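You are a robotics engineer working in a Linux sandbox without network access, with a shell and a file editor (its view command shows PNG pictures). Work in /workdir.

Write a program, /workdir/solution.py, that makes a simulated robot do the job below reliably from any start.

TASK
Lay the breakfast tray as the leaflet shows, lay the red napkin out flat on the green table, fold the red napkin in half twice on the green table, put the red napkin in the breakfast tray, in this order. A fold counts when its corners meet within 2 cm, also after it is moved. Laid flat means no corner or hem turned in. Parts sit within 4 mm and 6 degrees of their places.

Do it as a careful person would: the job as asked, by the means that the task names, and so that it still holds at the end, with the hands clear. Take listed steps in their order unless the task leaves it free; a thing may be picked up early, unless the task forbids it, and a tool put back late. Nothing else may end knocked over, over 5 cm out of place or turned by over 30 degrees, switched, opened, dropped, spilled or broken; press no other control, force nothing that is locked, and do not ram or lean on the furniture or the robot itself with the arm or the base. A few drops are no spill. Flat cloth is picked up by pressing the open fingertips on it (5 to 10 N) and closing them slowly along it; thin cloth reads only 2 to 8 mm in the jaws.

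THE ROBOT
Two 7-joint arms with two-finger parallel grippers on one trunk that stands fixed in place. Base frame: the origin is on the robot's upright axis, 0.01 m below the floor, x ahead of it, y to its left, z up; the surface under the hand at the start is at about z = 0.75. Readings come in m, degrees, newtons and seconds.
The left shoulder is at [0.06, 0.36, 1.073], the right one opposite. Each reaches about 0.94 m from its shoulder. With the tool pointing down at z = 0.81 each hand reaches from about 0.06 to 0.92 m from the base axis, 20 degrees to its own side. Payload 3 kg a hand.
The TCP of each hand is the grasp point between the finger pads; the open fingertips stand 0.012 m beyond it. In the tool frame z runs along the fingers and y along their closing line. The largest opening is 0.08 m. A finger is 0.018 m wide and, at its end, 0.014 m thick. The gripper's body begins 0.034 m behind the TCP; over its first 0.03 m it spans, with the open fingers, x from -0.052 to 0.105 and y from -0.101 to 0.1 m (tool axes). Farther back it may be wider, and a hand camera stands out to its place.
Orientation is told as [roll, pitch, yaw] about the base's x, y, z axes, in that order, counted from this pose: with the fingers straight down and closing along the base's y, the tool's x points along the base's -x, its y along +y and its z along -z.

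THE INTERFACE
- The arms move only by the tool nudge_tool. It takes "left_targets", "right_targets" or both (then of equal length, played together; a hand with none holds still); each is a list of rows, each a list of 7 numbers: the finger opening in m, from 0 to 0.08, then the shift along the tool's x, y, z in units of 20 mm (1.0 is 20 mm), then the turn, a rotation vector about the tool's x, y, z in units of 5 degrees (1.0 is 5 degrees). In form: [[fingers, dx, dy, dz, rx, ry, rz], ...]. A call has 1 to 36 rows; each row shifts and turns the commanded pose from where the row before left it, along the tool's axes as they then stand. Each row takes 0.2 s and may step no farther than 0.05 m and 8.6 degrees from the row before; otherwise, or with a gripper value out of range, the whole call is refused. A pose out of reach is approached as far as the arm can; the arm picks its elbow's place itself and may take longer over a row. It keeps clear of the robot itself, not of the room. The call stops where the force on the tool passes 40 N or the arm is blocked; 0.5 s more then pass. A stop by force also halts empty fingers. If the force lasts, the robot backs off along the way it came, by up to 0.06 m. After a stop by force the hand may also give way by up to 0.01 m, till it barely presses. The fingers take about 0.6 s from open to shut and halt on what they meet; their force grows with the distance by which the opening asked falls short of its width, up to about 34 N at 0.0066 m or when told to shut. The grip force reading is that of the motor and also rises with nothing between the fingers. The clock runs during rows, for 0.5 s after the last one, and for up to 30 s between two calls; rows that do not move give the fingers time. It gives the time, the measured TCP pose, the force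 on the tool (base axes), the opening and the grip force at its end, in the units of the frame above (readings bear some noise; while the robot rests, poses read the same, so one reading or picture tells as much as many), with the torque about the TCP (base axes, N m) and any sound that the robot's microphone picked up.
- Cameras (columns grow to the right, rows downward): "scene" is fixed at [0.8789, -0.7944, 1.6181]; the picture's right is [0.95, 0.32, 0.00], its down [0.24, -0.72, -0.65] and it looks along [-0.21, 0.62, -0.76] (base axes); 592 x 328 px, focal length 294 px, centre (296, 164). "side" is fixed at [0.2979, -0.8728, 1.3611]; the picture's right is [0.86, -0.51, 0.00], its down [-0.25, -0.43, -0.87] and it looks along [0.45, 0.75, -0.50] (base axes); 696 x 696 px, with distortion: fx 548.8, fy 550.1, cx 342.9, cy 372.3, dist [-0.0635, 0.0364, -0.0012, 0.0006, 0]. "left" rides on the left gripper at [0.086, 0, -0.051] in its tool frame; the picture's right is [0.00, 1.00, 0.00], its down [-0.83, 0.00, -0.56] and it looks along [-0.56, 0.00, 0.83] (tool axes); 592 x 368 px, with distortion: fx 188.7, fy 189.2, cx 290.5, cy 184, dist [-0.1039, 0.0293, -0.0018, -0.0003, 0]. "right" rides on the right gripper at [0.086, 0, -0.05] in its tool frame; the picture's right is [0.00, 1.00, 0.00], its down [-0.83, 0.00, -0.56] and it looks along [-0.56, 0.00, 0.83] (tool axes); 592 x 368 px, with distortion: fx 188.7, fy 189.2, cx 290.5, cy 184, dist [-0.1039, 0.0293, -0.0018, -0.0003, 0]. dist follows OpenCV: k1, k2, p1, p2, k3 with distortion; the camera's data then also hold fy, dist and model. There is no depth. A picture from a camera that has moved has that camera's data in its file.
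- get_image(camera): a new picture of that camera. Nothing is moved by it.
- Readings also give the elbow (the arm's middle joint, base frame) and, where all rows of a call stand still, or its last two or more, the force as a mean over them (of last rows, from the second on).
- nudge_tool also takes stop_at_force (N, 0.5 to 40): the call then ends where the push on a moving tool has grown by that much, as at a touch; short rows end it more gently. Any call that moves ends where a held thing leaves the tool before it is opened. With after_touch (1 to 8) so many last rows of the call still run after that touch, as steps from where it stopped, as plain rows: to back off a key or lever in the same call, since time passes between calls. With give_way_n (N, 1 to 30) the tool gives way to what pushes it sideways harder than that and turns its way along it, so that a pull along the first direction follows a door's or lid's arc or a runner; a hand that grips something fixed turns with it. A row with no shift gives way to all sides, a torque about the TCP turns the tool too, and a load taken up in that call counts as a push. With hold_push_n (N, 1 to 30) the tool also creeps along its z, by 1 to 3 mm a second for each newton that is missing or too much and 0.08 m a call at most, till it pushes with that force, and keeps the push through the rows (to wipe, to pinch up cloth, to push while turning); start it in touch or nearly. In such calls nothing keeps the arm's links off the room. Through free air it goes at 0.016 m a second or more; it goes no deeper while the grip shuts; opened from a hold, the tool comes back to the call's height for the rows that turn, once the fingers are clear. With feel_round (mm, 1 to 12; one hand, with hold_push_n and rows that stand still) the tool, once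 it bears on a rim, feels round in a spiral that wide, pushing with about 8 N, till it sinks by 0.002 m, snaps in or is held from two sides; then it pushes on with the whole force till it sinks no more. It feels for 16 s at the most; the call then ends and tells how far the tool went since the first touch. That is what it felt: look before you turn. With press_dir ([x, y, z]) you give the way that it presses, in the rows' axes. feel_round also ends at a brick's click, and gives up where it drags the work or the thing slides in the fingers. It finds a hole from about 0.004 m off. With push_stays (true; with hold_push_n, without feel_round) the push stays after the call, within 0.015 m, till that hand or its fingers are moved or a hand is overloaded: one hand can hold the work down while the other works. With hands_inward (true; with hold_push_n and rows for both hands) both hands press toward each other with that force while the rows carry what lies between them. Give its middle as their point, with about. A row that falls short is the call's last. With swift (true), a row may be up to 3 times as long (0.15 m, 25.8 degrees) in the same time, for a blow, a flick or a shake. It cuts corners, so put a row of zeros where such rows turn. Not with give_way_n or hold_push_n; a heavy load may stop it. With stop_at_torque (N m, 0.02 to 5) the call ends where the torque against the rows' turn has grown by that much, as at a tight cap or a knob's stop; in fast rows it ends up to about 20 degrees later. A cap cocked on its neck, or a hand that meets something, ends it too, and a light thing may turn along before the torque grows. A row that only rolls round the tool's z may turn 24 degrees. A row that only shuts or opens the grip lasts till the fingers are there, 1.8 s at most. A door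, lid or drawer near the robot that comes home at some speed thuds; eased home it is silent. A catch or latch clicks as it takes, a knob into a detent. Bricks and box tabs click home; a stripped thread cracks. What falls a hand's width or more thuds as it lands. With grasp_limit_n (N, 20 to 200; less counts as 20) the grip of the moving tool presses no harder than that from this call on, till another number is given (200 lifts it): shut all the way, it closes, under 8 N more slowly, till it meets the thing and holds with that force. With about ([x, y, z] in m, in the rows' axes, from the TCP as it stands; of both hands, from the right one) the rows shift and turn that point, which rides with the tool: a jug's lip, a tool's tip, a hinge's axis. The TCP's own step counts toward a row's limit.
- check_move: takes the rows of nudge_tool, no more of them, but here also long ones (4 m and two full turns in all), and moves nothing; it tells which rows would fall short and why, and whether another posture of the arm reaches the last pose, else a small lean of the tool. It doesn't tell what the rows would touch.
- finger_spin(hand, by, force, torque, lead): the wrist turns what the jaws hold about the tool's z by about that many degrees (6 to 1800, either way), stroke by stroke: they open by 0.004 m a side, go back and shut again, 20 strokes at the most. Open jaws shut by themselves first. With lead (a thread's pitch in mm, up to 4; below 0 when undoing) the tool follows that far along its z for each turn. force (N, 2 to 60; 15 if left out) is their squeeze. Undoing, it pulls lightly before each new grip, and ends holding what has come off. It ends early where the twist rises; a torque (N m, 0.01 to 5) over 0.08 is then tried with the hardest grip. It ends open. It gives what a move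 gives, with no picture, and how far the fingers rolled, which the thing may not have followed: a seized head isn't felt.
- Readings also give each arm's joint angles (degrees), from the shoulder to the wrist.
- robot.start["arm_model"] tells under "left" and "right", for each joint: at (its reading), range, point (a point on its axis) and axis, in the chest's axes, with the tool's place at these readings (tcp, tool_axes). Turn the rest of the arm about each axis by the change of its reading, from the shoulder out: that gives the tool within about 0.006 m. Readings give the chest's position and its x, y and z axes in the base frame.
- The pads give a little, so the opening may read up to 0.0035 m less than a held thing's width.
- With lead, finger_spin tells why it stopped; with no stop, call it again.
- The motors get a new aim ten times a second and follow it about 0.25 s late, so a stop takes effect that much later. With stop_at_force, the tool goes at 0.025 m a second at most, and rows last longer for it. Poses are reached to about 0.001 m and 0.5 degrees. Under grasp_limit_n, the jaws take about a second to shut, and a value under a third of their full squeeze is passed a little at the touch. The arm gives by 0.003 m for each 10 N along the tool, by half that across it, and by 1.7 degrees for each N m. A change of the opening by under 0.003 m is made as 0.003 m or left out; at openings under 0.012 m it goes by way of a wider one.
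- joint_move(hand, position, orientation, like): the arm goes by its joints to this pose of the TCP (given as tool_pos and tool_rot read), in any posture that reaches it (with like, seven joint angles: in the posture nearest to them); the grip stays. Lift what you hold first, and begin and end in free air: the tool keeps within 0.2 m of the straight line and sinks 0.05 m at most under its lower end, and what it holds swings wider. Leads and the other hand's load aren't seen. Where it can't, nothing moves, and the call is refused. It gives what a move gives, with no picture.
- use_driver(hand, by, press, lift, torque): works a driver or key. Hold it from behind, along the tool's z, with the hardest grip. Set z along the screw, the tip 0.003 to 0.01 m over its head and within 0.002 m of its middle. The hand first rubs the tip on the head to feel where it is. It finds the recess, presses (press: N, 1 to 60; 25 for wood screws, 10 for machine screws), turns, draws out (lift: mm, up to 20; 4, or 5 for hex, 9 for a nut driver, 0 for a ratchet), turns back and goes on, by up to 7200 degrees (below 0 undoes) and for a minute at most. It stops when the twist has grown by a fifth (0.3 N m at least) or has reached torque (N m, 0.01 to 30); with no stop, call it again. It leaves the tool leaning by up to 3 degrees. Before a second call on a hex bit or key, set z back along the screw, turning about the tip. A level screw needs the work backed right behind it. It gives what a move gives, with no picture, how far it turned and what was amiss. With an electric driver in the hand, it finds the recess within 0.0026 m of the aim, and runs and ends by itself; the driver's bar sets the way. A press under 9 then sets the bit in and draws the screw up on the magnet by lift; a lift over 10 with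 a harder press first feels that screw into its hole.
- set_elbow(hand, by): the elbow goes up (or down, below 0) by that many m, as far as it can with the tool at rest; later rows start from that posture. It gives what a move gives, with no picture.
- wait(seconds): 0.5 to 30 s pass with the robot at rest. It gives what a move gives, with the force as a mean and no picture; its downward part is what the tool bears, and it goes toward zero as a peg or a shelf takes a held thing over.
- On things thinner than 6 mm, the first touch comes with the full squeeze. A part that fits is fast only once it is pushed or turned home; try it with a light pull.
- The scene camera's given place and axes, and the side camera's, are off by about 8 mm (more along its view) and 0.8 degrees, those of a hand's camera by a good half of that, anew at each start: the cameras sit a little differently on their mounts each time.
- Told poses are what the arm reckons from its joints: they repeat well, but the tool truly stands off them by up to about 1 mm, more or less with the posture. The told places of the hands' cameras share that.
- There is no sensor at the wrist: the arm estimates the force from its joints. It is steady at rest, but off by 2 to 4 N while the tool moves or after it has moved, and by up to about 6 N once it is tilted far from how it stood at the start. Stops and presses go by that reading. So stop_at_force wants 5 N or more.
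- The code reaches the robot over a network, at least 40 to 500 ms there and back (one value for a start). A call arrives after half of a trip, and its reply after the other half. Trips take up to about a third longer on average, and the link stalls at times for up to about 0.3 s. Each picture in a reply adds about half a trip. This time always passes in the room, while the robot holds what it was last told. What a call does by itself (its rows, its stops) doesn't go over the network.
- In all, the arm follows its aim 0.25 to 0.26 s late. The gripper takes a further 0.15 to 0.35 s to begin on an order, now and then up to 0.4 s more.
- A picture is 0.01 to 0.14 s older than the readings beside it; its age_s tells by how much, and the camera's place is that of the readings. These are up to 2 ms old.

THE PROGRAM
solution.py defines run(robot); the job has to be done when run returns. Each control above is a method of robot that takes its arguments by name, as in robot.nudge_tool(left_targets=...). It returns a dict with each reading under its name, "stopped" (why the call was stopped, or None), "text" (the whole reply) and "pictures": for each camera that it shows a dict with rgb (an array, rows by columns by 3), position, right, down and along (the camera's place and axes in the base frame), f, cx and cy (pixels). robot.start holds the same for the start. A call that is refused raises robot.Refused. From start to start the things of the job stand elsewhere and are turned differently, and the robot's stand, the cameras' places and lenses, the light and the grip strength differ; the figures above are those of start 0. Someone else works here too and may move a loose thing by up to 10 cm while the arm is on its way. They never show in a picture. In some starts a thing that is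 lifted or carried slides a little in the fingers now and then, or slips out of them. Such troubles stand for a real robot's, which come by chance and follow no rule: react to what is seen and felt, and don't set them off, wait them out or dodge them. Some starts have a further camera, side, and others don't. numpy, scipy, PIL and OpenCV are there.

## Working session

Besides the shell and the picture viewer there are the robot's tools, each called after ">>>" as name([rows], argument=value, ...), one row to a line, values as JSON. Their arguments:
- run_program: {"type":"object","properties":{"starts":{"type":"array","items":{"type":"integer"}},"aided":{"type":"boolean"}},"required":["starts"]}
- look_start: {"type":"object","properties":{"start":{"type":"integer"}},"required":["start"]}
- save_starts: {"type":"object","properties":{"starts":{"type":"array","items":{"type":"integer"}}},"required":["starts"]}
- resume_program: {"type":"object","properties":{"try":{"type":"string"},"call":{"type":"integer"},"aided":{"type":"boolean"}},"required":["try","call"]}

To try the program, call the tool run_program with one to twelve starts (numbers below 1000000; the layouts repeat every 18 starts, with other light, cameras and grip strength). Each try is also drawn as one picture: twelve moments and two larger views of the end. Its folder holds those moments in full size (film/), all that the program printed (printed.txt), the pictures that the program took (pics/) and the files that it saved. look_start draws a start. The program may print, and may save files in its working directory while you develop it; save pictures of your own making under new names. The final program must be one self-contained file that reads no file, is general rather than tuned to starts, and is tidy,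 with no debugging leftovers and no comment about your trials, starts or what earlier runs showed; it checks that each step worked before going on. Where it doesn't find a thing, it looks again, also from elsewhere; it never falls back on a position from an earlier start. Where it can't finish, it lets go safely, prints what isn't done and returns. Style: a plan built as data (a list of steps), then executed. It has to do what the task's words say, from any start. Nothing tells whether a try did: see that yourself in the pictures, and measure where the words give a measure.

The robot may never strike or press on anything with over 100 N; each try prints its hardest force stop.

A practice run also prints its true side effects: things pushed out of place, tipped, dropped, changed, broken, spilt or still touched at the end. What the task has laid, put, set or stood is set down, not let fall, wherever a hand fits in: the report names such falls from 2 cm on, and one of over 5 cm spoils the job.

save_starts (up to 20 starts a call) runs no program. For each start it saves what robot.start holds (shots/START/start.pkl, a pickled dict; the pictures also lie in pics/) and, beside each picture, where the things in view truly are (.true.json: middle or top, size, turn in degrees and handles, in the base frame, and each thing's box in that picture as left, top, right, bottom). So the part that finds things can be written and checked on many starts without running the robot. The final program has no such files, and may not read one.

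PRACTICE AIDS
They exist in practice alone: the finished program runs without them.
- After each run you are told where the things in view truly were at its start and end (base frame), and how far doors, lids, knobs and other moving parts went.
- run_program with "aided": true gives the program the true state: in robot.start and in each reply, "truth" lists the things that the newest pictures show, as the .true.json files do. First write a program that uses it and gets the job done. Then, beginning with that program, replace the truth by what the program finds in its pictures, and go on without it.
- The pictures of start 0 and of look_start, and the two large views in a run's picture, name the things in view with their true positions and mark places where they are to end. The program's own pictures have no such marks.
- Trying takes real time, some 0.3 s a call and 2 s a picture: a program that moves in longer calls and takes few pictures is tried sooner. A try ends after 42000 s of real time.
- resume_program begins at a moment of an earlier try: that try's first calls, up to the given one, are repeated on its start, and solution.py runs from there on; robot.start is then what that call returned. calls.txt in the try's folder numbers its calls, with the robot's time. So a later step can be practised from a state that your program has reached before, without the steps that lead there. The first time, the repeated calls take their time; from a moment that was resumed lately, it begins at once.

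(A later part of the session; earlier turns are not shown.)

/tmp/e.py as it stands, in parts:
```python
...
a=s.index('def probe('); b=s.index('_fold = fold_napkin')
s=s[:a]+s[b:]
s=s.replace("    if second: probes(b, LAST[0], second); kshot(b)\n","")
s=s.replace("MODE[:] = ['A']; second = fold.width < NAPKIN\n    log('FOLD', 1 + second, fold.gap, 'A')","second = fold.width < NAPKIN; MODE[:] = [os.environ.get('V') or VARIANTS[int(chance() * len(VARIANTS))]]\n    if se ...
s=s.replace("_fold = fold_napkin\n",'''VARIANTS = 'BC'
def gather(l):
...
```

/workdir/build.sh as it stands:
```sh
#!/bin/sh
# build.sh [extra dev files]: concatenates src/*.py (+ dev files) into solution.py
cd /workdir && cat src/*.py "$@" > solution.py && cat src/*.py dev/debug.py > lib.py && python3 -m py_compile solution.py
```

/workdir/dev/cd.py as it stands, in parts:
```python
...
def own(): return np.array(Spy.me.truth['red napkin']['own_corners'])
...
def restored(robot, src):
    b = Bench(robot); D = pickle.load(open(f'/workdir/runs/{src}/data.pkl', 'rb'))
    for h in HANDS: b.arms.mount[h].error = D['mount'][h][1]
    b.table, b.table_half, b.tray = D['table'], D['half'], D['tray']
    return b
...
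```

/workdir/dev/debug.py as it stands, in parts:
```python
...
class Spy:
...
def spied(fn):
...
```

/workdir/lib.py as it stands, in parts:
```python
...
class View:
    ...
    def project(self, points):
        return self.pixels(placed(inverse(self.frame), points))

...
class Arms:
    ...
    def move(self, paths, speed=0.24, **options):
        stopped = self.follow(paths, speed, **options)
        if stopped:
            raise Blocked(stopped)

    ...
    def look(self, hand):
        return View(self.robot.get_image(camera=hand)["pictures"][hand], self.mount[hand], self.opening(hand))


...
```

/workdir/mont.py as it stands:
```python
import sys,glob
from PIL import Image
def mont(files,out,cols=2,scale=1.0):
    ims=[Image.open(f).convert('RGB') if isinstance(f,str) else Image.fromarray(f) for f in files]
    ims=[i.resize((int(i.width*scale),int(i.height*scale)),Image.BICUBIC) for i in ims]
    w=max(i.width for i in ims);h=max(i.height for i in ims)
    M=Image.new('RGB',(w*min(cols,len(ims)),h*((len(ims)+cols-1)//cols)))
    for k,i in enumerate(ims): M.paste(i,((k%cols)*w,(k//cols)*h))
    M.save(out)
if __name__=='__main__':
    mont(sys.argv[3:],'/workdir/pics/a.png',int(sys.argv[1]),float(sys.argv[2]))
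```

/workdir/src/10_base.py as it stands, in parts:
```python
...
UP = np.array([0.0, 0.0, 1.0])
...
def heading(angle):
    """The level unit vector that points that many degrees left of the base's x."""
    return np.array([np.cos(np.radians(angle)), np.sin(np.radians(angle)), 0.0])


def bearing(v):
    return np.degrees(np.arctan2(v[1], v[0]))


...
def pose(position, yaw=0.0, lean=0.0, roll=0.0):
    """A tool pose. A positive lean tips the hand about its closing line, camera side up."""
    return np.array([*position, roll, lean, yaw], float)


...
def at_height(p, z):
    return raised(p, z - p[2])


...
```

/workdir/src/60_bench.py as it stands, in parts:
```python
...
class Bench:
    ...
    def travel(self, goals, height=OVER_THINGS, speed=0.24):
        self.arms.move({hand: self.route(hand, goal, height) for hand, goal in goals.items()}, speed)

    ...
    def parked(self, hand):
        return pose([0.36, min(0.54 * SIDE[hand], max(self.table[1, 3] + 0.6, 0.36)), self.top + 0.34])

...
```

View /workdir/pics/a.png

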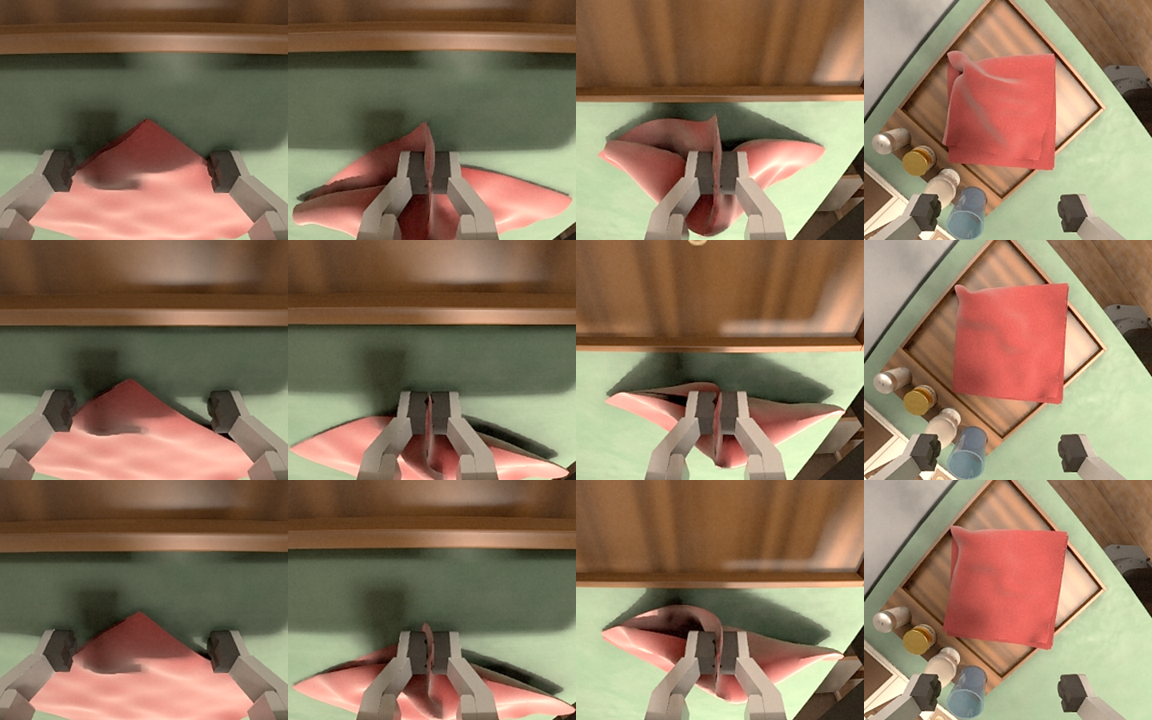

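```bash
cd /workdir
cat dev/e10.py | sed -n 1,60p; grep -n -i "probe" dev/r4.py | head; grep -h -i "probe" runs/06[45]_*/log.txt runs/07[34]_*/log.txt | cut -c1-200 | head -40
```

```text
import json
def variant():
    q = json.load(open('/workdir/dev/queue.json')); json.dump(q[1:], open('/workdir/dev/queue.json', 'w')); log('VARIANT', q[0]); return q[0]
def fresh(b): b.robot.get_image(camera='scene')
def probe(b, h, pt, yaw, push=5):
    a = b.arms; a.gap[h] = 0.0
    p = pose(at_height(pt, b.top + FINGERTIP), yaw)
    b.travel({h: raised(p, .03)}, .04); a.follow({h: [raised(p, .007)]}, .025)
    a.jaws({h: 0.0}, 1, 9, {h: 0}, hold_push_n=push)
    z, f = a.measured(h)[2] - p[2], a.force(h)[2]
    a.follow({h: [raised(p, .03)]}, .08)
    return round(float(z * 1e3), 1), round(float(f), 1)
def do_fold(b, fold, V):
    if 'facings' in V: fold = fold._replace(facings=tuple(V['facings']))
    fold = fold._replace(gap=V.get('gap', fold.gap), push=V.get('push', fold.push))
    globals()['HEM_INSET'] = V.get('hi', .018)
    sheet = look_at_napkin(b)
    for lift, *_ in islice(lifts_to_fold(b, sheet, fold), 1):
        lift.get_ready(ELBOW_OUT); sheet = lift.look_closely(sheet)
    for lift, lane, drape in lifts_to_fold(b, sheet, fold):
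        if 'run' in V: drape = drape._replace(run=min(drape.run, V['run']))
        if lift.can_pass(behind(lift.place, 0, FOLDING_HEIGHT), *descent(lane, drape)): break
    else: raise Setback('no lane')
    log('F0', inlift(lift))
    lift.take(fold.push); log('F1', inlift(lift), gaps(b))
    b.creases = lane[3] + np.r_[0, b.creases[0] - lift.place[3]]
    lift.lead(behind(lift.place, 0, FOLDING_HEIGHT)); start, *onward = descent(lane, drape)
    b.napkin = at_height(behind(lane, drape.length / 2, 0)[:3], b.top)
    lift.lead(start, speed=.2)
    for t in range(V.get('tilt', 0), -1, -10):
        lift.trail = t
        if b.arms.can_follow(lift.paths(start, *onward)): break
    lift.lead(start); b.arms.rest(1.5); shot(b, 'side'); log('F2', 'tilt', t, inlift(lift), round(lane[3]), drape.run)
    for p in onward:
        lift.lead(p, speed=.08); log('F3', inlift(lift), round(p[2] * 1e3))
        if p is onward[1]: shot(b, 'side')
    lift.push_over(); log('F4', inlift(lift), rel())
    return lane
def probes(b, sheet, lane):
    q = sheet.quadrangle(lane[3]); mid = q.corners.mean(axis=0); out = []
    k = q.corners[norm(q.corners - own()[0]).argmin()]; d = unit(mid - k); h = 'left' if k[1] > 0 else 'right'
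    b.send(h, pose(at_height(k, b.top + .1), wrapped(bearing(d), MIDDLE_YAW[h], 180)))
    for s in (-.03, .0, .01, .02, .04, .08, -.03, .01):
        out.append((s, probe(b, h, k + s * d, wrapped(bearing(d), MIDDLE_YAW[h], 180))))
    log('T1', out); log('T2', inframe(level_frame(k, bearing(d))))
def folds(b, P):
    for fold, V in zip((FIRST_FOLD, SECOND_FOLD), P['v']):
        lane = do_fold(b, fold, V)
        if V.get('probe'): probes(b, look_at_napkin(b), lane)
    look_at_napkin(b)
def zoom(b, cam):
    im = np.array(b.robot.get_image(camera=cam)['pictures'][cam]['rgb'], np.float32)[130:320, 176:404]
    im = 255 * np.clip(im / np.percentile(im, 99), 0, 1) ** .6
    cv2.imwrite(f'shot_{Spy.me.n:04d}.png', cv2.resize(im, (360, 300), interpolation=cv2.INTER_CUBIC).clip(0, 255).astype(np.uint8)[..., ::-1])
def mom(b): return [round(float(np.array(b.arms.state[h + '_moment']) @ heading(b.arms.aim[h][5])), 2) for h in HANDS]
def sequence(b, l, V, C, O):
    a = b.arms
    for gc, go, push in V['seq']:
        g = {h: x for h, x in ((C, gc), (O, go)) if x is not None}
        n = max(2, round(max(abs(a.gap[h] - x) for h, x in g.items()) / V.get('rate', .005)))
23:def probe(b, h, pt, yaw, push=5, base=0):
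31:def probes(b, sheet, second, base=0):
38:        if b.room(h, pin.pose) < 0: log('NOPROBE'); continue
40:        out = [probe(b, h, k + s * d, pin.pose[5], base=base) for s in (.07, .024, .014, .006)]
41:        log('PROBE', 1 + second, out, [x[:2] for x in inframe(level_frame(k, bearing(d))) if abs(x[0]) + abs(x[1]) < 150], r0, rel())
63:    if second: probes(b, LAST[0], second); kshot(b)
[0 0s] VARIANT {'f': 'folds', 'v': [{'tilt': 60, 'facings': [135], 'probe': 1}, {'tilt': 60, 'facings': [180], 'probe': 1}]}
    if V.get('probe'): probes(b, look_at_napkin(b), lane)
  File "solution.py", line 2274, in probes
[0 0s] VARIANT {'f': 'folds', 'v': [{'tilt': 50, 'facings': [135]}, {'tilt': 60, 'facings': [180], 'probe': 1}]}
[353 634s] PROBE 1 [2.4, 2.6, 2.4, 2.5] [[3, 1], [3, 0]] [6, 376, 376, 372, 372, 1] [6, 376, 376, 372, 371, 1]
[372 670s] PROBE 1 [2.4, 2.9, 2.6, 2.4] [[0, -4], [6, -2]] [6, 376, 376, 372, 372, 1] [7, 377, 376, 372, 371, 1]
[511 1080s] PROBE 1 [2.3, 2.8, 2.7, 2.5] [[4, 1], [1, 1]] [371, 373, 16, 3, 361, 364] [370, 372, 16, 4, 361, 363]
[531 1128s] PROBE 1 [1.9, 2.2, 2.3, 2.1] [[3, -4], [13, 1]] [371, 373, 16, 3, 361, 364] [370, 372, 15, 4, 359, 361]
[655 1299s] PROBE 1 [2.0, 2.0, 2.4, 2.2] [[4, 1], [8, 3]] [41, 370, 364, 353, 347, 19] [41, 370, 368, 352, 351, 11]
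[656 1301s] NOPROBE
[837 1692s] PROBE 1 [2.0, 2.5, 2.3, 2.3] [[4, -2], [1, -2]] [366, 371, 2, 5, 367, 371] [365, 369, 3, 5, 367, 371]
[838 1694s] NOPROBE
[879 1792s] PROBE 2 [3.4, 3.6, 3.7, 3.0] [[5, 6], [7, 0], [3, -2], [8, 0]] [6, 8, 8, 4, 2, 6] [6, 8, 6, 4, 2, 6]
[712 1504s] PROBE 1 [2.0, 2.5, 2.3, 2.3] [[-1, -1], [5, 0]] [12, 380, 376, 369, 365, 5] [12, 378, 374, 367, 363, 6]
[713 1506s] NOPROBE
```

```bash
cd /workdir && cat src/80_cloth.py; for r in 111 112 113 114 115; do grep -h "sheet" runs/${r}_*/log.txt | cut -c1-60; done
```

```text
# ---------------------------------------------------------------- seeing the napkin

NAPKIN, DIAGONAL = 0.368, 0.52
EDGE_STEP = 0.002
SQUARE_ENOUGH = 0.3

# A corner's sides are the directions in which the outline leaves it: onward and backward.
# Its squareness, from 0 to 1, is how much it looks like one of the napkin's own corners lying flat.
Corner = namedtuple("Corner", "point sides squareness")
# A quadrangle's corners are front left, back left, back right and front right; each side follows its corner.
# Its tips are the outline's farthest points toward them. The outline strays that far from its sides,
# and by its bluntness from its corners.
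Quadrangle = namedtuple("Quadrangle", "corners sides tips stray bluntness")


def line_through(points):
    middle = points.mean(axis=0)
    direction = np.linalg.svd(points - middle, full_matrices=False)[2][0]
    return middle, direction * np.sign(direction @ (points[-1] - points[0]))


def crossing(first, second):
    """Where two lines meet, each a point and a direction."""
    (a, along_a), (b, along_b) = first, second
    return a + along_a * np.linalg.lstsq(np.c_[along_a, -along_b], b - a, rcond=None)[0][0]


class Sheet:
    """The napkin's outline as it shows from above."""

    def __init__(self, bench, views):
        surface = shifted(bench.table, [0, 0, 0.002, 0, 0, 0])
        self.views = views
        self.chart = chart = Chart(views, surface, bench.table_half + 0.05, 0.002)
        red = chart.opened(chart.closest["red"] & ~chart.bare, 0.002)
        blurred = chart.closest["wood"] & (chart.distance_to(chart.bare) < 0.007) & (chart.distance_to(red) < 0.007)
        found = patches(ndimage.binary_fill_holes(~chart.opened(~(red | blurred), 0.004)))
        if not found or found[0].sum() * chart.cell ** 2 < 0.05 * NAPKIN ** 2:
            raise Setback("the napkin is not in view")
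        self.mask = found[0]
        self.openness = self.mask.sum() * (chart.cell / NAPKIN) ** 2
        self.middle = at_height(chart.points[self.mask].mean(axis=0), bench.top)
        self.edge = self.sharpened(self.traced())
        self.depth = chart.depth_in(self.mask)
        shade = np.log(chart.rgb[..., 0] + 10)
        self.creases = abs(cv2.GaussianBlur(shade, (0, 0), 1) - cv2.GaussianBlur(shade, (0, 0), 2))
        angles = angle_between(*(np.roll(self.edge, k, axis=0) - self.edge for k in (14, -14)))
        peaks = (angles == ndimage.minimum_filter1d(angles, 21, mode="wrap")) & (angles < 150)
        corners = [self.corner_at(k) for k in np.flatnonzero(peaks)]
        self.corners = [c for c in corners if np.cross(*c.sides)[2] > 0]

    def traced(self):
        """Evenly spaced points counter-clockwise round the mask."""
        cells = cv2.findContours(self.mask.astype(np.uint8), cv2.RETR_EXTERNAL, cv2.CHAIN_APPROX_NONE)[0][0]
        loop = ndimage.gaussian_filter1d(self.chart.point(cells[:, 0, ::-1]), 1, axis=0, mode="wrap")
        run = np.r_[0, np.cumsum(norm(np.diff(loop, axis=0)))]
        return np.array([np.interp(np.arange(0, run[-1], EDGE_STEP), run, c) for c in loop.T]).T

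    def sharpened(self, edge):
        """The outline moved to where the colour is midway between the napkin's and that of the ground."""
        out = np.cross(unit(np.roll(edge, -2, axis=0) - np.roll(edge, 2, axis=0)), UP)
        across = edge[:, None] + out[:, None] * np.linspace(-0.0075, 0.0075, 16)[:, None]
        r, g, _ = sample(self.chart.rgb, self.chart.cells(across)[..., ::-1]).T
        redness = (r - g) / (r + g + 10)
        share = np.clip((redness - redness[-1] + 0.005) / (abs(redness[0] - redness[-1]) + 0.01), 0, 1)
        return edge + out * 0.016 * (share.mean(axis=0)[:, None] - 0.5)

    def corner_at(self, k):
        """The corner at this point of the outline, judged near its tip and, as that may be bent, farther off."""
        near = (norm(self.chart.points - self.edge[k]) < 0.08) & (self.depth > 0.009)
        roughness = max(np.percentile(self.creases[near], 95) - 0.015, 0) if near.any() else 0.1
        readings = []
        for first, last, trust in ((4, 24, 1.0), (18, 42, 0.75)):
            runs = [self.edge[(k + way * np.arange(first, last)) % len(self.edge)] for way in (1, -1)]
            lines = [line_through(run) for run in runs]
            meeting, sides = crossing(*lines), np.array([along for _, along in lines])
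            waviness = max(norm(np.cross(run - middle, along)).max() for run, (middle, along) in zip(runs, lines))
            flaws = [(angle_between(*sides) - 90) / 18, norm(meeting - self.edge[k]) / (first * EDGE_STEP),
                     waviness / 0.006, roughness / 0.025]
            squareness = trust * np.exp(-norm(flaws) ** 2)
            if squareness > SQUARE_ENOUGH or not readings:
                readings.append(Corner(meeting if squareness > SQUARE_ENOUGH else self.edge[k], sides, squareness))
        return max(readings, key=lambda corner: corner.squareness)

    def quadrangle(self, facing):
        """The four-sided figure closest to the outline, with its front about toward this heading."""
        rough, _ = self.chart.rectangle(self.mask)
        rough = level_frame(rough[:3, 3], wrapped(bearing(rough[:, 0]), facing, 90))
        tips = [(placed(inverse(rough), self.edge) @ heading(way)).argmax() for way in (45, 135, 225, 315)]
        starts, ends, strays = [], [], []
        for first, last in zip(tips, np.roll(tips, -1)):
            side = np.roll(self.edge, -first, axis=0)[8:max((last - first) % len(self.edge) - 8, 12)]
            middle, along = line_through(side)
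            out = np.cross(along, UP)
            offsets = (side - middle) @ out
            starts.append((middle + out * np.median(offsets[:20]), along))
            ends.append((middle + out * np.median(offsets[-20:]), along))
            strays.append(abs(offsets).max())
        corners = np.array([crossing(starts[k], ends[k - 1]) for k in range(4)])
        return Quadrangle(corners, norm(np.roll(corners, -1, axis=0) - corners), self.edge[tips], max(strays),
                          cdist(corners, self.edge).min(axis=1))

    def pinch_site(self, point, yaw, gap):
        """The place nearest to the point where both open fingertips stand on the cloth, or None."""
        sites = point + square_of_shifts(0.09, 0.002)
        footprint = box((-0.011, 0.011), (-gap / 2 - 0.013, gap / 2 + 0.013), (0, 0), 0.05)[::2]
        depths = self.chart.read(self.depth, sites[:, None] + placed(level_frame([0, 0, 0], yaw), footprint))
        sites = sites[depths.min(axis=1) > 0.003]
        return sites[norm(sites - point).argmin()] if len(sites) else None


def is_rectangle(quadrangle, length, width, tolerance):
    return max(quadrangle.stray, *abs(quadrangle.sides - [length, width] * 2)) < tolerance


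def is_flat(sheet):
    """Whether the napkin lies at its full size, with straight hems and no more than a slight curl in a corner."""
    _, sides, _, stray, bluntness = sheet.quadrangle(0)
    spans = (sides[:2] + sides[2:]) / 2
    return spans.mean() > NAPKIN - 0.006 and spans.min() > NAPKIN - 0.009 and stray < 0.012 and bluntness.max() < 0.0135


def find_napkin(bench):
    for standpoints in STANDPOINTS:
        views = bench.look_around(standpoints)
        with suppress(Setback):
            return Sheet(bench, views).middle
    raise Setback("the napkin is nowhere to be seen")


def look_at_napkin(bench):
    """Look down from both sides on where the napkin was last; if it isn't there, find it and look again."""
    arms = bench.arms
    arms.gap.update(dict.fromkeys(HANDS, OPEN))
    yaw = bearing(bench.table[:, 0])
    for _ in range(3):
        expected = find_napkin(bench) if bench.napkin is None else bench.napkin
        bench.napkin = None
        arms.raise_elbows()
        above = np.r_[np.clip(expected[:2], (0.4, -0.13), (0.66, 0.16)), bench.top + 0.36]
        bench.travel({hand: bench.reaching(hand, above + 0.19 * side * heading(yaw + 90), yaw - 90 * side)
                      for hand, side in SIDE.items()})
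        sheet = Sheet(bench, [arms.look(hand) for hand in HANDS])
        bench.napkin = sheet.middle
        if norm(sheet.middle - expected) < 0.12:
            return sheet
    raise Setback("the napkin does not stay where it is")


[5 757s] sheet [191 193 189 189] 2 ([[-203, 99, 1], [-197, 9
[22 790s] sheet [206 205 191 188] 6 ([[-250, -199, 29], [-24
[5 757s] sheet [191 193 188 189] 2 ([[-203, 99, 1], [-197, 9
[24 796s] sheet [203 210 190 164] 6 ([[-200, -187, 29], [-19
[5 757s] sheet [191 193 188 189] 2 ([[-203, 99, 1], [-197, 9
[22 790s] sheet [204 200 173 177] 10 ([[-181, -191, 29], [-1
[5 757s] sheet [191 193 188 189] 2 ([[-203, 99, 1], [-197, 9
[22 791s] sheet [206 208 173 169] 7 ([[-199, -189, 28], [-19
[5 757s] sheet [191 193 188 189] 2 ([[-203, 99, 1], [-197, 9
[22 790s] sheet [206 186 176 201] 8 ([[-180, -193, 28], [-17
```

```bash
cd /workdir && cat t26.py f2.py; grep -h "FLAT" runs/092_*/log.txt | cut -c1-150
```

```text
"""t26.py RUN_startN..: flatness measures of nearly flat states against the truth"""
from t23 import *
def allstates(d):
    last=None
    for l in open(f'runs/{d}/log.txt'):
        if '] sheet' in l and '[[' in l:
            m=re.search(r'sheet \[(.*?)\] (\d+) (\(.*\))',l); o,op,top=ast.literal_eval(m.group(3)); last=(int(l.split()[0][1:]),np.array(o),op,top)
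        elif ('HANG2' in l or 'hang_by_one' in l or 'FLAT' in l or 'TWIST' in l) and last: yield last; last=None
for d in sys.argv[1:]:
    R,b=after_tray(d)
    for n,o,op,top in allstates(d):
        if op<.95: continue
        s=sheet_at(R,b,n); o=placed(b.table,o/1e3); q=s.quadrangle(0); sp=(q.sides[:2]+q.sides[2:])/2
        shown=s.chart.read(s.chart.count["red"], q.corners + 0.006 * unit(s.middle - q.corners)) > 0
        j=cdist(q.corners,o).argmin(1); inw=norm((q.corners-o[j])[:,:2]); k=inw.argmax(); kb=q.bluntness.argmax()
        f='+' if np.cross(o[1]-o[0],o[2]-o[1])[2]>0 else '-'
        print(d[9:],n,op,f,'FLAT' if is_flat(s) else '    ',f'sp{sp.min()*1e3:.0f},{sp.mean()*1e3:.0f} st{q.stray*1e3:.0f} bl{q.bluntness[kb]*1e3:.0f}{"s" if shown[kb] else ""} c{j[k]+1}{"" if k==kb else "!"} in{inw[k]*1e3:.0f} z{(o[j[k],2]-b.top)*1e3:.0f}',flush=True)
"""f2.py RUN: second folds, corners as (along lane, across) bottom to top; readings open side first"""
import re,glob,sys,numpy as np
for f in sorted(glob.glob(f'runs/{sys.argv[1]}_start*/log.txt')):
    on=False; s=f.split('start')[1].split('/')[0]
    for l in open(f):
        m=re.match(r'\[(\d+) (\d+)s\] (.*)',l)
        if not m: continue
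        n,t,x=m.groups()
        if x.startswith('FOLD 2'): on=True; D={'n':n,'st':''}
        elif x.startswith(('FOLD 1','HANG2','hang_by_one')): on=False
        A=lambda:np.array(eval(re.search(r'\[\[.*\]\]',x).group(0)))
        if x.startswith('F0') and not on and abs(A()[:,:2]).min()>120: a=A(); lower=a[:,0]>0; face='+' if np.cross(a[1]-a[0],a[2]-a[1])[2]>0 else '-'
        if not on: continue
        if x.startswith('F0'): D['0']=A()
        elif x.startswith('STALL'): D['st']=x[6:]
        elif x.startswith('F1'): D['1']=A(); D['g']=x.split(']] ')[1]
        elif x.startswith('lay '): D['lay']=A(); D['run']=re.search(r"(-?\d+), 'run(\d+)', (\[.*?\])",x).groups()
        elif x.startswith('push_over'): D['po']=A()
        elif x.startswith('CHECK 2'):
            fr=D['0'][:,0]>0; o=np.argsort(np.where(fr,lower*1,3-lower*1)); sg=np.sign(D['0'][0,1]); left=(sg>0)==(abs(int(D['run'][0]))<90)
            R=lambda k,i:' '.join(str(abs(v)) for v in D[k][o,i]); G=lambda g:eval(g)[::1 if left else -1]
            print(s,D['n'],face,''.join(str(k+1) for k in o),'S'*bool(D['st']),*G(D['g']),'>',G(D['run'][2])[0],'| x',R('0',0),'>',R('1',0),'>',R('po',0),'| y',R('0',1),'>',R('1',1),'>',R('po',1),'|',x[8:9],max(eval(x[x.rindex('['):])))
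[831 1677s] spread_napkin ('FLAT', ([[67, -76, 3], [2, 288, 12], [-357, 227, 0], [-301, -134, 0]], 0.98, 12))
[569 1180s] spread_napkin ('FLAT', ([[149, 35, 2], [47, 388, 2], [-308, 294, 2], [-207, -63, 21]], 0.99, 21))
[948 2033s] spread_napkin ('FLAT', ([[-313, 301, 2], [-215, -50, 2], [146, 53, 2], [26, 398, 20]], 0.98, 20))
[310 576s] spread_napkin ('FLAT', ([[71, 323, 1], [84, -38, 1], [-288, -65, 1], [-305, 310, 1]], 0.99, 9))
[604 1197s] spread_napkin ('FLAT', ([[87, 341, 1], [80, -27, 1], [-294, -17, 1], [-284, 353, 3]], 1.0, 9))
[910 1831s] spread_napkin ('FLAT', ([[112, 348, 1], [85, -17, 1], [-284, 17, 1], [-253, 382, 1]], 0.98, 9))
[389 771s] spread_napkin ('FLAT', ([[-147, 447, 7], [163, 251, 0], [-46, -59, 4], [-336, 159, 18]], 0.99, 18))
[630 1305s] spread_napkin ('FLAT', ([[70, -85, 1], [-292, 1, 0], [-202, 359, 6], [147, 269, 20]], 0.99, 20))
[475 947s] spread_napkin ('FLAT', ([[-319, 299, -1], [53, 255, -1], [23, -87, 2], [-347, -67, -1]], 0.98, 17))
[578 1152s] spread_napkin ('FLAT', ([[-344, 259, -1], [25, 281, -1], [50, -79, 0], [-321, -109, -1]], 0.98, 6))
[796 1636s] spread_napkin ('FLAT', ([[64, -38, -1], [37, 332, 8], [-329, 321, -1], [-305, -45, 10]], 0.97, 10))
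[431 820s] spread_napkin ('FLAT', ([[36, -60, 1], [205, 275, 2], [-130, 442, 6], [-295, 120, 4]], 1.0, 9))
[784 1584s] spread_napkin ('FLAT', ([[-18, -71, 1], [-326, 144, 1], [-114, 449, 1], [192, 240, 1]], 1.0, 7))
[1062 2175s] spread_napkin ('FLAT', ([[-59, 465, 5], [259, 268, 1], [69, -43, 1], [-249, 145, 1]], 0.98, 8))
[647 1234s] spread_napkin ('FLAT', ([[57, 248, 4], [-307, 256, 12], [-325, -101, 6], [42, -122, 2]], 0.99, 12))
[938 1864s] spread_napkin ('FLAT', ([[58, -106, 1], [-314, -100, 5], [-308, 269, 9], [57, 267, 1]], 0.99, 9))
[407 736s] spread_napkin ('FLAT', ([[-129, 406, 1], [168, 247, 1], [27, -90, 6], [-302, 81, 1]], 0.98, 18))
[939 1881s] spread_napkin ('FLAT', ([[-300, 45, 1], [-195, 396, 1], [167, 289, 5], [51, -66, 6]], 0.99, 7))
[653 1449s] spread_napkin ('FLAT', ([[163, 87, 3], [-183, -49, 1], [-322, 287, 1], [18, 430, 2]], 0.98, 9))
[899 2012s] spread_napkin ('FLAT', ([[217, 60, 5], [-129, -73, 1], [-260, 277, 1], [91, 407, 1]], 0.98, 6))
[420 829s] spread_napkin ('FLAT', ([[-319, 196, 0], [-320, -173, 0], [54, -171, 0], [47, 200, 2]], 0.98, 7))
```

```bash
cd /workdir && cat src/30_view.py | sed -n 1,260p
```

```text
# ---------------------------------------------------------------- pictures

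class Mount:
    """Where a hand's camera is said to sit in the tool's frame, and how far off that it is."""

    def __init__(self, told):
        self.told, self.error = told, np.zeros(6)


def camera_frame(picture):
    axes = np.array([picture["right"], picture["down"], picture["along"]], float).T
    return frame(Rotation.from_matrix(axes).as_matrix(), picture["position"])


def sample(image, pixels):
    """The image's values at these (column, row) places, interpolated."""
    flat = np.clip(pixels, -9, 9999).astype(np.float32).reshape(-1, 2)
    grid = np.resize(flat, (len(flat) // 512 + 1, 512, 2))
    values = cv2.remap(image, grid, None, cv2.INTER_LINEAR, borderMode=cv2.BORDER_REPLICATE)
    return values.reshape(-1, *image.shape[2:])[:len(flat)].reshape(pixels.shape[:-1] + image.shape[2:])


class View:
    """One picture with its camera, its edges and its colours."""

    def __init__(self, picture, mount=None, gap=OPEN):
        self.rgb = np.asarray(picture["rgb"], np.float32)
        self.told, self.mount, self.gap = camera_frame(picture), mount, gap
        self.focal = np.array([picture["f"], picture.get("fy", picture["f"])], float)
        self.centre = np.array([picture["cx"], picture["cy"]], float) - 0.5
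        self.dist = np.array(picture.get("dist", np.zeros(5)), float)
        self.find_colours()
        self.settle()

    @cached_property
    def slopes(self):
        r, g, b = cv2.split(np.log(cv2.GaussianBlur(self.rgb, (0, 0), 0.8) + 15))
        tones = cv2.merge([(r + g + b) / 3, 2 * (r - g), 2 * (b - g)])
        return [cv2.Sobel(tones, cv2.CV_32F, dx, 1 - dx, scale=0.125) for dx in (1, 0)]

    def find_colours(self):
        """A mask for each colour. Tints are counted from the table's green, which takes out the cast."""
        r, g, b = cv2.split(np.log(cv2.GaussianBlur(self.rgb, (0, 0), 0.7) + 4))
        table = (g - r > 0.1) & (g - b > 0.15)
        usual = [np.median(c[table]) for c in (r - g, b - g)] if table.sum() > 500 else [-0.24, -0.3]
        red, blue = r - g - np.float32(usual[0]), b - g - np.float32(usual[1])
        green = (red < 0.2) & (abs(blue) < 0.19) & (red + blue < 0.28) & (r < np.log(235))
        levels = np.clip(100 + 500 * red * green, 0, 255).astype(np.uint8)
        redder = red - (cv2.medianBlur(levels, 61) - 100.0) / 500 > 0.09
        cloth = (red > 0.5) & (blue > 0.14 - 0.6 * np.maximum(red - 0.8, 0))
        masks = {"green": green, "red": cloth,
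                 "foreign": (redder | ~green) & ~cloth,
                 "blue": (blue > 0.15) & (red < blue - 0.05),
                 "gold": (red > 0.2) & (blue < -0.4),
                 "wood": (red > 0.45) & (blue < 0.14) & ~cloth,
                 "white": redder & (red < 0.6) & (blue > -0.15) & (blue < red + 0.05) | (g > np.log(250))}
        self.masks = {name: mask * np.uint8(255) for name, mask in masks.items()}

    def settle(self):
        """Take up the mount's present error: place the camera and mask the hand in its picture."""
        self.frame = self.told
        self.clear = np.zeros(self.rgb.shape[:2], np.float32)
        self.clear[3:-3, 3:-3] = 1
        if self.mount:
            self.frame = self.told @ shifted(np.eye(4), self.mount.error)
            self.tool = self.told @ inverse(self.mount.told)
            half = self.gap / 2
            pad = box((-0.0095, 0.0095), (half, half + 0.014), (-0.007, FINGERTIP))
            shank = np.vstack([box((-0.01, 0.01), (half + 0.008, half + 0.016), (-0.007, -0.005)),
                               box((-0.011, 0.011), (half + 0.004, half + 0.028), (-0.04, -0.028))])
            shapes = [points * [1, side, 1] for points in (pad, shank) for side in (1, -1)]
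            shapes += [box((-0.014, 0.014), (y, y + 0.02), (-0.06, -0.034)) for y in np.arange(-0.11, 0.1, 0.02)]
            for points in shapes:
                self.ignore(placed(self.tool, points))
        self.eye = self.frame[:3, 3]

    def ignore(self, points):
        """Mask what lies behind the convex thing that these points span."""
        hull = cv2.convexHull(np.round(self.project(points)).astype(np.int32))
        cv2.fillConvexPoly(self.clear, hull, 0)
        cv2.polylines(self.clear, [hull], True, 0, 4)

    def pixels(self, points):
        """Where points given in the camera's own frame show."""
        depth = np.maximum(points[..., 2], 1e-3)
        x, y = points[..., 0] / depth, points[..., 1] / depth
        k1, k2, p1, p2, k3 = self.dist
        r = np.minimum(x * x + y * y, 9.0)
        scale = 1 + r * (k1 + r * (k2 + r * k3))
        return np.stack([x * scale + 2 * p1 * x * y + p2 * (r + 2 * x * x),
                         y * scale + 2 * p2 * x * y + p1 * (r + 2 * y * y)], -1) * self.focal + self.centre

    def project(self, points):
        return self.pixels(placed(inverse(self.frame), points))

    def shows(self, pixels):
        return sample(self.clear, pixels) > 0.99

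    def colours(self, points):
        """For each colour, which of the points show in it; under "seen", which show at all."""
        pixels = self.project(points)
        seen = self.shows(pixels)
        return {"seen": seen, **{name: seen & (sample(mask, pixels) > 127) for name, mask in self.masks.items()}}

    def trace(self, points, tangents):
        """Pixels and outward normals of an outline given in the camera's frame."""
        pixels = self.pixels(points)
        along = unit(self.pixels(points + 0.0005 * tangents) - pixels)
        return pixels, np.stack([-along[..., 1], along[..., 0]], -1)

    def support(self, shape, where, shifts=np.zeros((1, 3))):
        """How much of the shape's outline lies on edges, and how much of it shows, for each shift."""
        outline = shape(placed(inverse(where), self.eye))
        to_camera = inverse(self.frame)
        points = placed(to_camera, placed(where, outline.points) + shifts[:, None])
        pixels, out = self.trace(points, outline.tangents @ (to_camera @ where)[:3, :3].T)
        gx, gy = (sample(slope, pixels) for slope in self.slopes)
        across = norm(gx * out[..., :1] + gy * out[..., 1:])
        along = norm(gx * out[..., 1:] - gy * out[..., :1])
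        shown = self.shows(pixels) & (sample(self.masks["red"], pixels - 2.5 * out) < 128)
        strength = np.maximum(across - 2 * along, 0) / (across + 0.04)
        return (strength * shown).mean(axis=1), shown.mean(axis=1)

    def match(self, outline, to_camera, reach):
        """The strongest edge within reach pixels of each outline point: place, normal and weight."""
        pixels, out = self.trace(placed(to_camera, outline.points), outline.tangents @ to_camera[:3, :3].T)
        steps = np.arange(-reach - 3, reach + 3.01, 0.5)
        line = pixels[:, None] + out[:, None] * steps[:, None]
        sideways = out[:, None, ::-1] * [1, -1]
        profile = np.mean([sample(self.rgb, line + k * sideways) for k in (-1.5, -0.5, 0.5, 1.5)], axis=0)
        slope, relative = (2 * ndimage.gaussian_filter1d(p, 1.5, axis=1, order=1)[:, 5:-5]
                           for p in (profile, 80 * np.log(profile + 25)))
        strength = np.where(outline.cues.any(axis=1)[:, None], np.sum(slope * outline.cues[:, None], -1),
                            norm(relative))
        rows, k = np.arange(len(pixels)), strength[:, 1:-1].argmax(axis=1) + 1
        before, peak, after = (strength[rows, k + i] for i in (-1, 0, 1))
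        found = (peak > np.maximum(before, after)) & (peak > 1.5)
        offset = steps[5:-5][k] + found * 0.25 * (before - after) / np.minimum(before - 2 * peak + after, -1e-6)
        return pixels + out * offset[:, None], out, found * np.minimum(peak / 6, 1)


def support(views, shape, where, shifts=np.zeros((1, 3))):
    """The share of the shape's outline that lies on edges in these views, for each shift."""
    on_edges, shown = np.sum([view.support(shape, where, shifts) for view in views], axis=0)
    return on_edges / np.maximum(shown, 0.6)


def fit(terms, spread, reaches):
    """The numbers, each about its spread from zero, that bring outlines onto the pictures' edges.

    A term is (view, shape, to_camera), where to_camera(numbers) is the shape's frame in the camera's.
    """
    spread = np.asarray(spread, float)
    numbers = np.zeros(len(spread))
    for reach in reaches:
        matches = []
        for view, shape, to_camera in terms:
            where = to_camera(numbers * spread)
            outline = shape(inverse(where)[:3, 3])
            edges, out, weight = view.match(outline, where, reach)
            use = (weight > 0) & (view.shows(edges) | (shape is pad_outline))
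            matches.append((view, to_camera, outline.points[use], edges[use], out[use] * weight[use, None]))
        soft = max(reach / 6, 0.5)

        def misses(x):
            miss = np.concatenate([np.sum((view.pixels(placed(to_camera(x * spread), points)) - edges) * out, 1)
                                   for view, to_camera, points, edges, out in matches])
            return np.r_[np.sign(miss) * soft * np.sqrt(np.log1p((miss / soft) ** 2)), x]

        numbers = least_squares(misses, numbers, ftol=1e-4, xtol=1e-4, max_nfev=15).x
    return numbers * spread


def refined(views, shape, where, spread, reaches=(3, 2)):
    """The frame near where in which the shape fits the views best."""
    terms = [(view, shape, lambda x, back=inverse(view.frame): back @ shifted(where, x)) for view in views]
    return shifted(where, fit(terms, spread, reaches))
```

```bash
cd /workdir && ./build.sh && time python3 t26.py $(ls runs | grep ^092) 2>&1 | tail -70
```

```text
54 831 0.98 + FLAT sp366,369 st6 bl7s c4! in6 z0
55 339 1.0 +      sp369,371 st8 bl17 c2 in23 z2
55 569 0.99 + FLAT sp368,372 st5 bl10s c1! in5 z2
55 844 0.97 -      sp364,366 st8 bl16 c4 in25 z2
55 888 0.99 -      sp367,369 st9 bl15 c4 in23 z2
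55 948 0.98 + FLAT sp365,368 st8 bl13s c4 in14 z20
57 278 0.99 -      sp368,370 st12 bl18 c2 in26 z1
57 310 0.99 - FLAT sp372,372 st5 bl9 c2 in9 z1
57 604 1.0 - FLAT sp371,371 st5 bl7 c1 in7 z1
57 910 0.98 - FLAT sp369,369 st7 bl8 c1 in7 z1
61 389 0.99 - FLAT sp366,367 st7 bl9s c4 in22 z18
61 630 0.99 - FLAT sp369,370 st6 bl11s c4 in12 z20
64 441 0.98 -      sp370,372 st9 bl17 c2 in25 z-1
64 475 0.98 - FLAT sp366,368 st8 bl9 c2! in8 z-1
64 578 0.98 - FLAT sp367,368 st8 bl8 c3 in13 z0
64 796 0.97 + FLAT sp368,370 st4 bl9 c2 in6 z8
66 431 1.0 + FLAT sp371,373 st6 bl4s c4 in5 z4
66 680 0.99 -      sp368,370 st9 bl17 c2 in24 z1
66 784 1.0 - FLAT sp373,374 st5 bl8 c4 in7 z1
66 1007 0.98 -      sp366,367 st8 bl14 c2 in26 z1
66 1062 0.98 - FLAT sp366,369 st5 bl5 c2 in6 z1
68 513 0.99 -      sp369,371 st7 bl15 c2 in21 z1
68 599 0.99 -      sp369,371 st6 bl15 c2 in21 z1
68 647 0.99 + FLAT sp364,367 st4 bl7 c2 in8 z12
68 839 0.95 -      sp360,363 st12 bl21 c4! in24 z1
68 938 0.99 - FLAT sp368,370 st4 bl9 c4! in6 z1
69 407 0.98 - FLAT sp362,365 st5 bl6 c2 in20 z1
69 474 0.96 -      sp361,361 st12 bl24 c2! in48 z1
69 576 0.96 -      sp344,355 st23 bl17 c4! in43 z1
69 659 0.97 +      sp362,366 st16 bl15 c2 in31 z25
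69 669 0.95 +      sp359,364 st12 bl22 c2 in31 z25
69 799 0.96 +      sp363,367 st15 bl16 c2 in30 z25
69 939 0.99 - FLAT sp368,369 st4 bl5 c4 in8 z6
70 610 0.98 -      sp371,371 st7 bl17 c2 in25 z1
70 653 0.98 - FLAT sp369,369 st4 bl6 c1! in2 z3
70 899 0.98 - FLAT sp368,370 st4 bl4 c4! in7 z1
71 420 0.98 + FLAT sp369,370 st3 bl7 c2! in5 z0
71 929 0.96 +      sp362,363 st16 bl23 c2 in34 z23
real	0m11.751s
user	0m11.072s
sys	0m0.492s
```

```bash
cd /workdir && for d in runs/092_*; do grep -hE "FLAT|CHECK|CYCLE" $d/log.txt | sed "s/spread_napkin ('FLAT'.*\]\], /FLAT /; s/,//g" | sed "s/^/${d: -2} /" | cut -c1-110; done
```

```text
54 [831 1677s] FLAT 0.98 12))
54 [854 1724s] CHECK 1 True [190 374 180 372] 7 [3 4 4 0] [373 368 8 12 374 369]
54 [879 1768s] CHECK 2 True [191 191 191 187] 2 [ 7 11  3  6] [39 13 11 27 38 13]
54 [937 1891s] CYCLE [9 10 9 5 12 13]
55 [569 1180s] FLAT 0.99 21))
55 [592 1229s] CHECK 1 True [182 373 185 371] 3 [2 1 2 1] [370 377 2 11 371 378]
55 [617 1280s] CHECK 2 False [178 183 218 181] 10 [ 5 13 17 11] [9 27 33 29 34 6]
55 [948 2033s] FLAT 0.98 20))
55 [970 2077s] CHECK 1 True [181 369 186 376] 5 [2 4 1 2] [368 370 18 2 362 364]
55 [995 2123s] CHECK 2 True [191 181 177 183] 5 [16  8  9  6] [19 7 32 15 29 31]
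55 [1055 2255s] CYCLE [19 9 4 11 17 8]
57 [310 576s] FLAT 0.99 9))
57 [332 618s] CHECK 1 True [186 376 188 374] 2 [3 2 4 3] [362 375 4 17 365 378]
57 [358 663s] CHECK 2 False [187 186 210 186] 7 [ 8  6 11 10] [5 25 30 25 29 5]
57 [604 1197s] FLAT 1.0 9))
57 [626 1241s] CHECK 1 True [185 375 187 375] 4 [2 3 6 3] [368 372 5 5 371 375]
57 [696 1359s] CHECK 2 False [192 203 193 181] 9 [ 9  6 14  2] [24 15 10 33 33 7]
57 [910 1831s] FLAT 0.98 9))
57 [932 1874s] CHECK 1 True [185 373 187 375] 2 [2 4 3 4] [366 366 6 1 369 370]
57 [1000 1986s] CHECK 2 False [188 186 210 186] 3 [ 7  6 12 10] [15 33 33 20 32 27]
61 [389 771s] FLAT 0.99 18))
61 [411 818s] CHECK 1 True [177 376 189 369] 9 [ 3 10  6  3] [14 386 368 373 355 42]
61 [436 867s] CHECK 2 False [201 193 179 186] 7 [16 11 13  6] [27 19 4 20 23 16]
61 [630 1305s] FLAT 0.99 20))
61 [653 1348s] CHECK 1 True [186 375 188 371] 4 [0 4 7 3] [2 371 362 372 364 26]
61 [679 1403s] CHECK 2 True [183 184 187 182] 4 [12  3  5 11] [3 5 57 6 55 53]
61 [740 1541s] CYCLE [3 5 12 6 14 8]
64 [475 947s] FLAT 0.98 17))
64 [497 997s] CHECK 1 True [188 371 182 376] 6 [ 2  5 11  1] [18 372 368 354 350 8]
64 [578 1152s] FLAT 0.98 6))
64 [600 1204s] CHECK 1 True [188 371 179 376] 5 [3 6 6 1] [5 370 370 368 368 5]
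64 [627 1260s] CHECK 2 False [183 200 192 186] 12 [ 4  2 16  3] [2 20 17 19 17 10]
64 [796 1636s] FLAT 0.97 10))
64 [818 1690s] CHECK 1 True [190 374 181 374] 9 [4 2 9 1] [370 380 33 13 348 358]
64 [843 1734s] CHECK 2 False [207 188 189 188] 12 [ 8 17  6 10] [15 35 14 27 7 23]
66 [431 820s] FLAT 1.0 9))
66 [453 874s] CHECK 1 True [186 379 188 374] 2 [3 4 5 3] [376 376 11 7 367 367]
66 [478 919s] CHECK 2 False [210 186 188 186] 6 [16 13  6  6] [9 24 24 32 33 8]
66 [784 1584s] FLAT 1.0 7))
66 [807 1638s] CHECK 1 True [186 377 188 373] 3 [3 7 4 2] [6 377 376 372 371 2]
66 [857 1742s] CHECK 2 False [195 200 191 182] 8 [ 5 12  9  9] [32 15 12 23 35 12]
66 [1062 2175s] FLAT 0.98 8))
66 [1084 2234s] CHECK 1 False [184 374 181 372] 3 [3 4 9 1] [7 377 376 370 369 6]
68 [647 1234s] FLAT 0.99 12))
68 [671 1279s] CHECK 1 True [190 367 187 373] 5 [4 3 4 3] [15 362 365 368 371 7]
68 [697 1333s] CHECK 2 False [166 189 191 175] 3 [ 2  7 11 14] [21 26 20 18 31 23]
68 [938 1864s] FLAT 0.99 9))
68 [960 1905s] CHECK 1 True [191 371 179 371] 8 [5 3 8 2] [9 373 372 373 371 2]
68 [986 1963s] CHECK 2 True [191 185 190 183] 2 [7 9 6 7] [12 6 9 9 12 6]
68 [1044 2081s] CYCLE [9 5 8 10 14 5]
69 [407 736s] FLAT 0.98 18))
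69 [429 777s] CHECK 1 False [182 369 196 376] 12 [ 1  5  7 12] [50 397 374 370 346 24]
69 [939 1881s] FLAT 0.99 7))
69 [961 1922s] CHECK 1 True [190 367 186 374] 4 [3 3 1 3] [368 371 7 5 368 372]
70 [653 1449s] FLAT 0.98 9))
70 [675 1495s] CHECK 1 True [193 372 180 374] 8 [5 4 6 2] [7 373 373 370 370 2]
70 [899 2012s] FLAT 0.98 6))
70 [921 2060s] CHECK 1 True [185 373 187 373] 2 [3 5 3 3] [5 372 370 375 372 6]
70 [971 2178s] CHECK 2 False [204 179 189 185] 5 [11  9  8  8] [35 32 12 10 24 20]
71 [420 829s] FLAT 0.98 7))
71 [442 876s] CHECK 1 True [185 371 185 375] 2 [3 2 5 3] [373 377 8 5 367 371]
71 [467 924s] CHECK 2 False [187 189 195 175] 9 [16  6  5  8] [1 3 12 3 13 11]
```

```bash
cd /workdir && cat > dev/e16.py <<'E'
def zoom(b, cam, pt, half=60):
    v = b.arms.look(cam); x, y = v.project(pt).round().astype(int)
    im = cv2.getRectSubPix(v.rgb, (2 * half, 2 * half), (float(x), float(y)))
    im = 255 * np.clip(im / np.percentile(im, 99), 0, 1)
    cv2.imwrite(f'shot_{Spy.me.n:04d}.png', cv2.resize(im, (360, 360), interpolation=cv2.INTER_CUBIC).clip(0, 255).astype(np.uint8)[..., ::-1])
def run(robot):
    b = restored(robot, '110_start57'); a = b.arms
    a.look('right'); k = at_height(own().mean(axis=0), b.top); way = bearing(b.tray[:, 0]) - 90
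    a.move({'right': [b.parked('right')]})
    for z, d, lean, dy in ((.1, .06, 0, 0), (.04, .055, 0, 0), (.025, .02, 0, 0), (.05, -.02, -25, 0), (.04, .055, 0, 45), (.04, .055, 0, 90)):
        b.travel({'left': pose(k + z * UP + d * heading(way + dy), way + dy, lean)}, .1); zoom(b, 'left', k + .01 * heading(way))
run = spied(run)
E
./build.sh dev/debug.py dev/cd.py dev/e16.py; grep -n "def pose" -A8 src/10_base.py; grep -n "def travel" -A22 src/60_bench.py;  grep -n "def send" -A12 src/60_bench.py
```

```text
87:def pose(position, yaw=0.0, lean=0.0, roll=0.0):
88-    """A tool pose. A positive lean tips the hand about its closing line, camera side up."""
89-    return np.array([*position, roll, lean, yaw], float)
90-
91-
92-def raised(p, by):
93-    result = np.array(p, float)
94-    result[2] += by
95-    return result
163:    def travel(self, goals, height=OVER_THINGS, speed=0.24):
164-        self.arms.move({hand: self.route(hand, goal, height) for hand, goal in goals.items()}, speed)
165-
166-    def untangle(self):
167-        """Bring the hands apart and up, and the arms into a plain posture. A wrist bent backward rises only outstretched."""
168-        arms = self.arms
169-        arms.raise_elbows()
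170-        apart = np.r_[0.025 * unit(arms.aim["left"][:2] - arms.aim["right"][:2]), 0, 0, 0, 0]
171-        arms.follow({hand: [arms.aim[hand] + side * apart] for hand, side in SIDE.items()}, 0.05)
172-        for hand in HANDS:
173-            up = self.aloft(hand, pose(arms.aim[hand][:3], arms.aim[hand][5]), 0.34)
174-            if arms.state[hand + "_joint angles"][5] < 0:
175-                up = tipped(up, arms.outward(hand, up), 55)
176-            arms.follow({hand: [up]}, 0.1)
177-            if arms.aim[hand][2] > self.top + 0.3:
178-                arms.swing(hand, self.reaching(hand, up[:3], MIDDLE_YAW[hand]), ELBOW_UP[1])
179-
180-    def parked(self, hand):
181-        return pose([0.36, min(0.54 * SIDE[hand], max(self.table[1, 3] + 0.6, 0.36)), self.top + 0.34])
182-
183-    def send(self, hand, goal, **options):
184-        """Bring one hand to the goal and the other one out of its way."""
185-        idle = other(hand)
183:    def send(self, hand, goal, **options):
184-        """Bring one hand to the goal and the other one out of its way."""
185-        idle = other(hand)
186-        if norm(self.arms.aim[idle][:2] - goal[:2]) < 0.3:
187-            self.travel({idle: self.parked(idle)})
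188-        self.travel({hand: goal, idle: self.parked(idle)}, **options)
189-
190-
```

>>> resume_program(try="110_start57", call=404, aided=true)

```text
start 57: the program ran to its end; ended at 777 s after 17 calls; force stops 0; side effects: none; picture: runs/116_start57/film.png
truly, at the start (base frame, m): blue juice glass middle [0.822, 0.163, 0.784], turned -35.0 degrees; white egg cup middle [0.513, 0.113, 0.769], turned -177.0 degrees; small honey jar middle [0.625, 0.07, 0.766], turned 128.0 degrees; salt shaker middle [0.408, 0.079, 0.775], turned 156.0 degrees; white egg middle [0.696, 0.129, 0.763], turned -167.0 degrees; red napkin middle [0.656, -0.207, 0.765], its own corners [[0.631, -0.09, 0.763], [0.567, -0.216, 0.746], [0.634, -0.255, 0.767], [0.748, -0.198, 0.743]], 26% lying open; green table top [0.705, -0.159, 0.743], turned -87.0 degrees; breakfast tray top [0.537, -0.492, 0.749], turned -87.0 degrees; egg rest middle [0.435, 0.239, 0.75], turned -87.0 degrees; breakfast tray middle [0.571, -0.49, 0.752], turned -87.0 degrees
truly, at the end (base frame, m): blue juice glass middle [0.687, -0.406, 0.79], turned -35.0 degrees; white egg cup middle [0.691, -0.464, 0.775], turned 63.0 degrees; small honey jar middle [0.692, -0.522, 0.772], turned 174.0 degrees; salt shaker middle [0.696, -0.574, 0.781], turned -160.0 degrees; white egg middle [0.691, -0.464, 0.813], turned 153.0 degrees; red napkin middle [0.513, -0.194, 0.745], its own corners [[0.5, -0.071, 0.743], [0.506, -0.08, 0.746], [0.511, -0.068, 0.744], [0.506, -0.067, 0.744]], 28% lying open; green table top [0.705, -0.159, 0.743], turned -87.0 degrees; breakfast tray top [0.537, -0.492, 0.749], turned -87.0 degrees; egg rest middle [0.435, 0.239, 0.75], turned -87.0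 degrees; breakfast tray middle [0.571, -0.49, 0.752], turned -87.0 degrees
```

```bash
cd /workdir && cat > sm.py <<'E'
"""sm.py cols scale GLOB..: montage of the shots of these runs"""
import sys,glob,numpy as np
from PIL import Image
from mont import mont
mont([np.array(Image.open(f)) for r in sys.argv[3:] for f in sorted(glob.glob(f'runs/{r}*/shot_*.png'))],'pics/a.png',int(sys.argv[1]),float(sys.argv[2]))
E
python3 sm.py 3 1 116; cat runs/116*/log.txt | cut -c1-200
```

```text
[17 776s] END real 15
```

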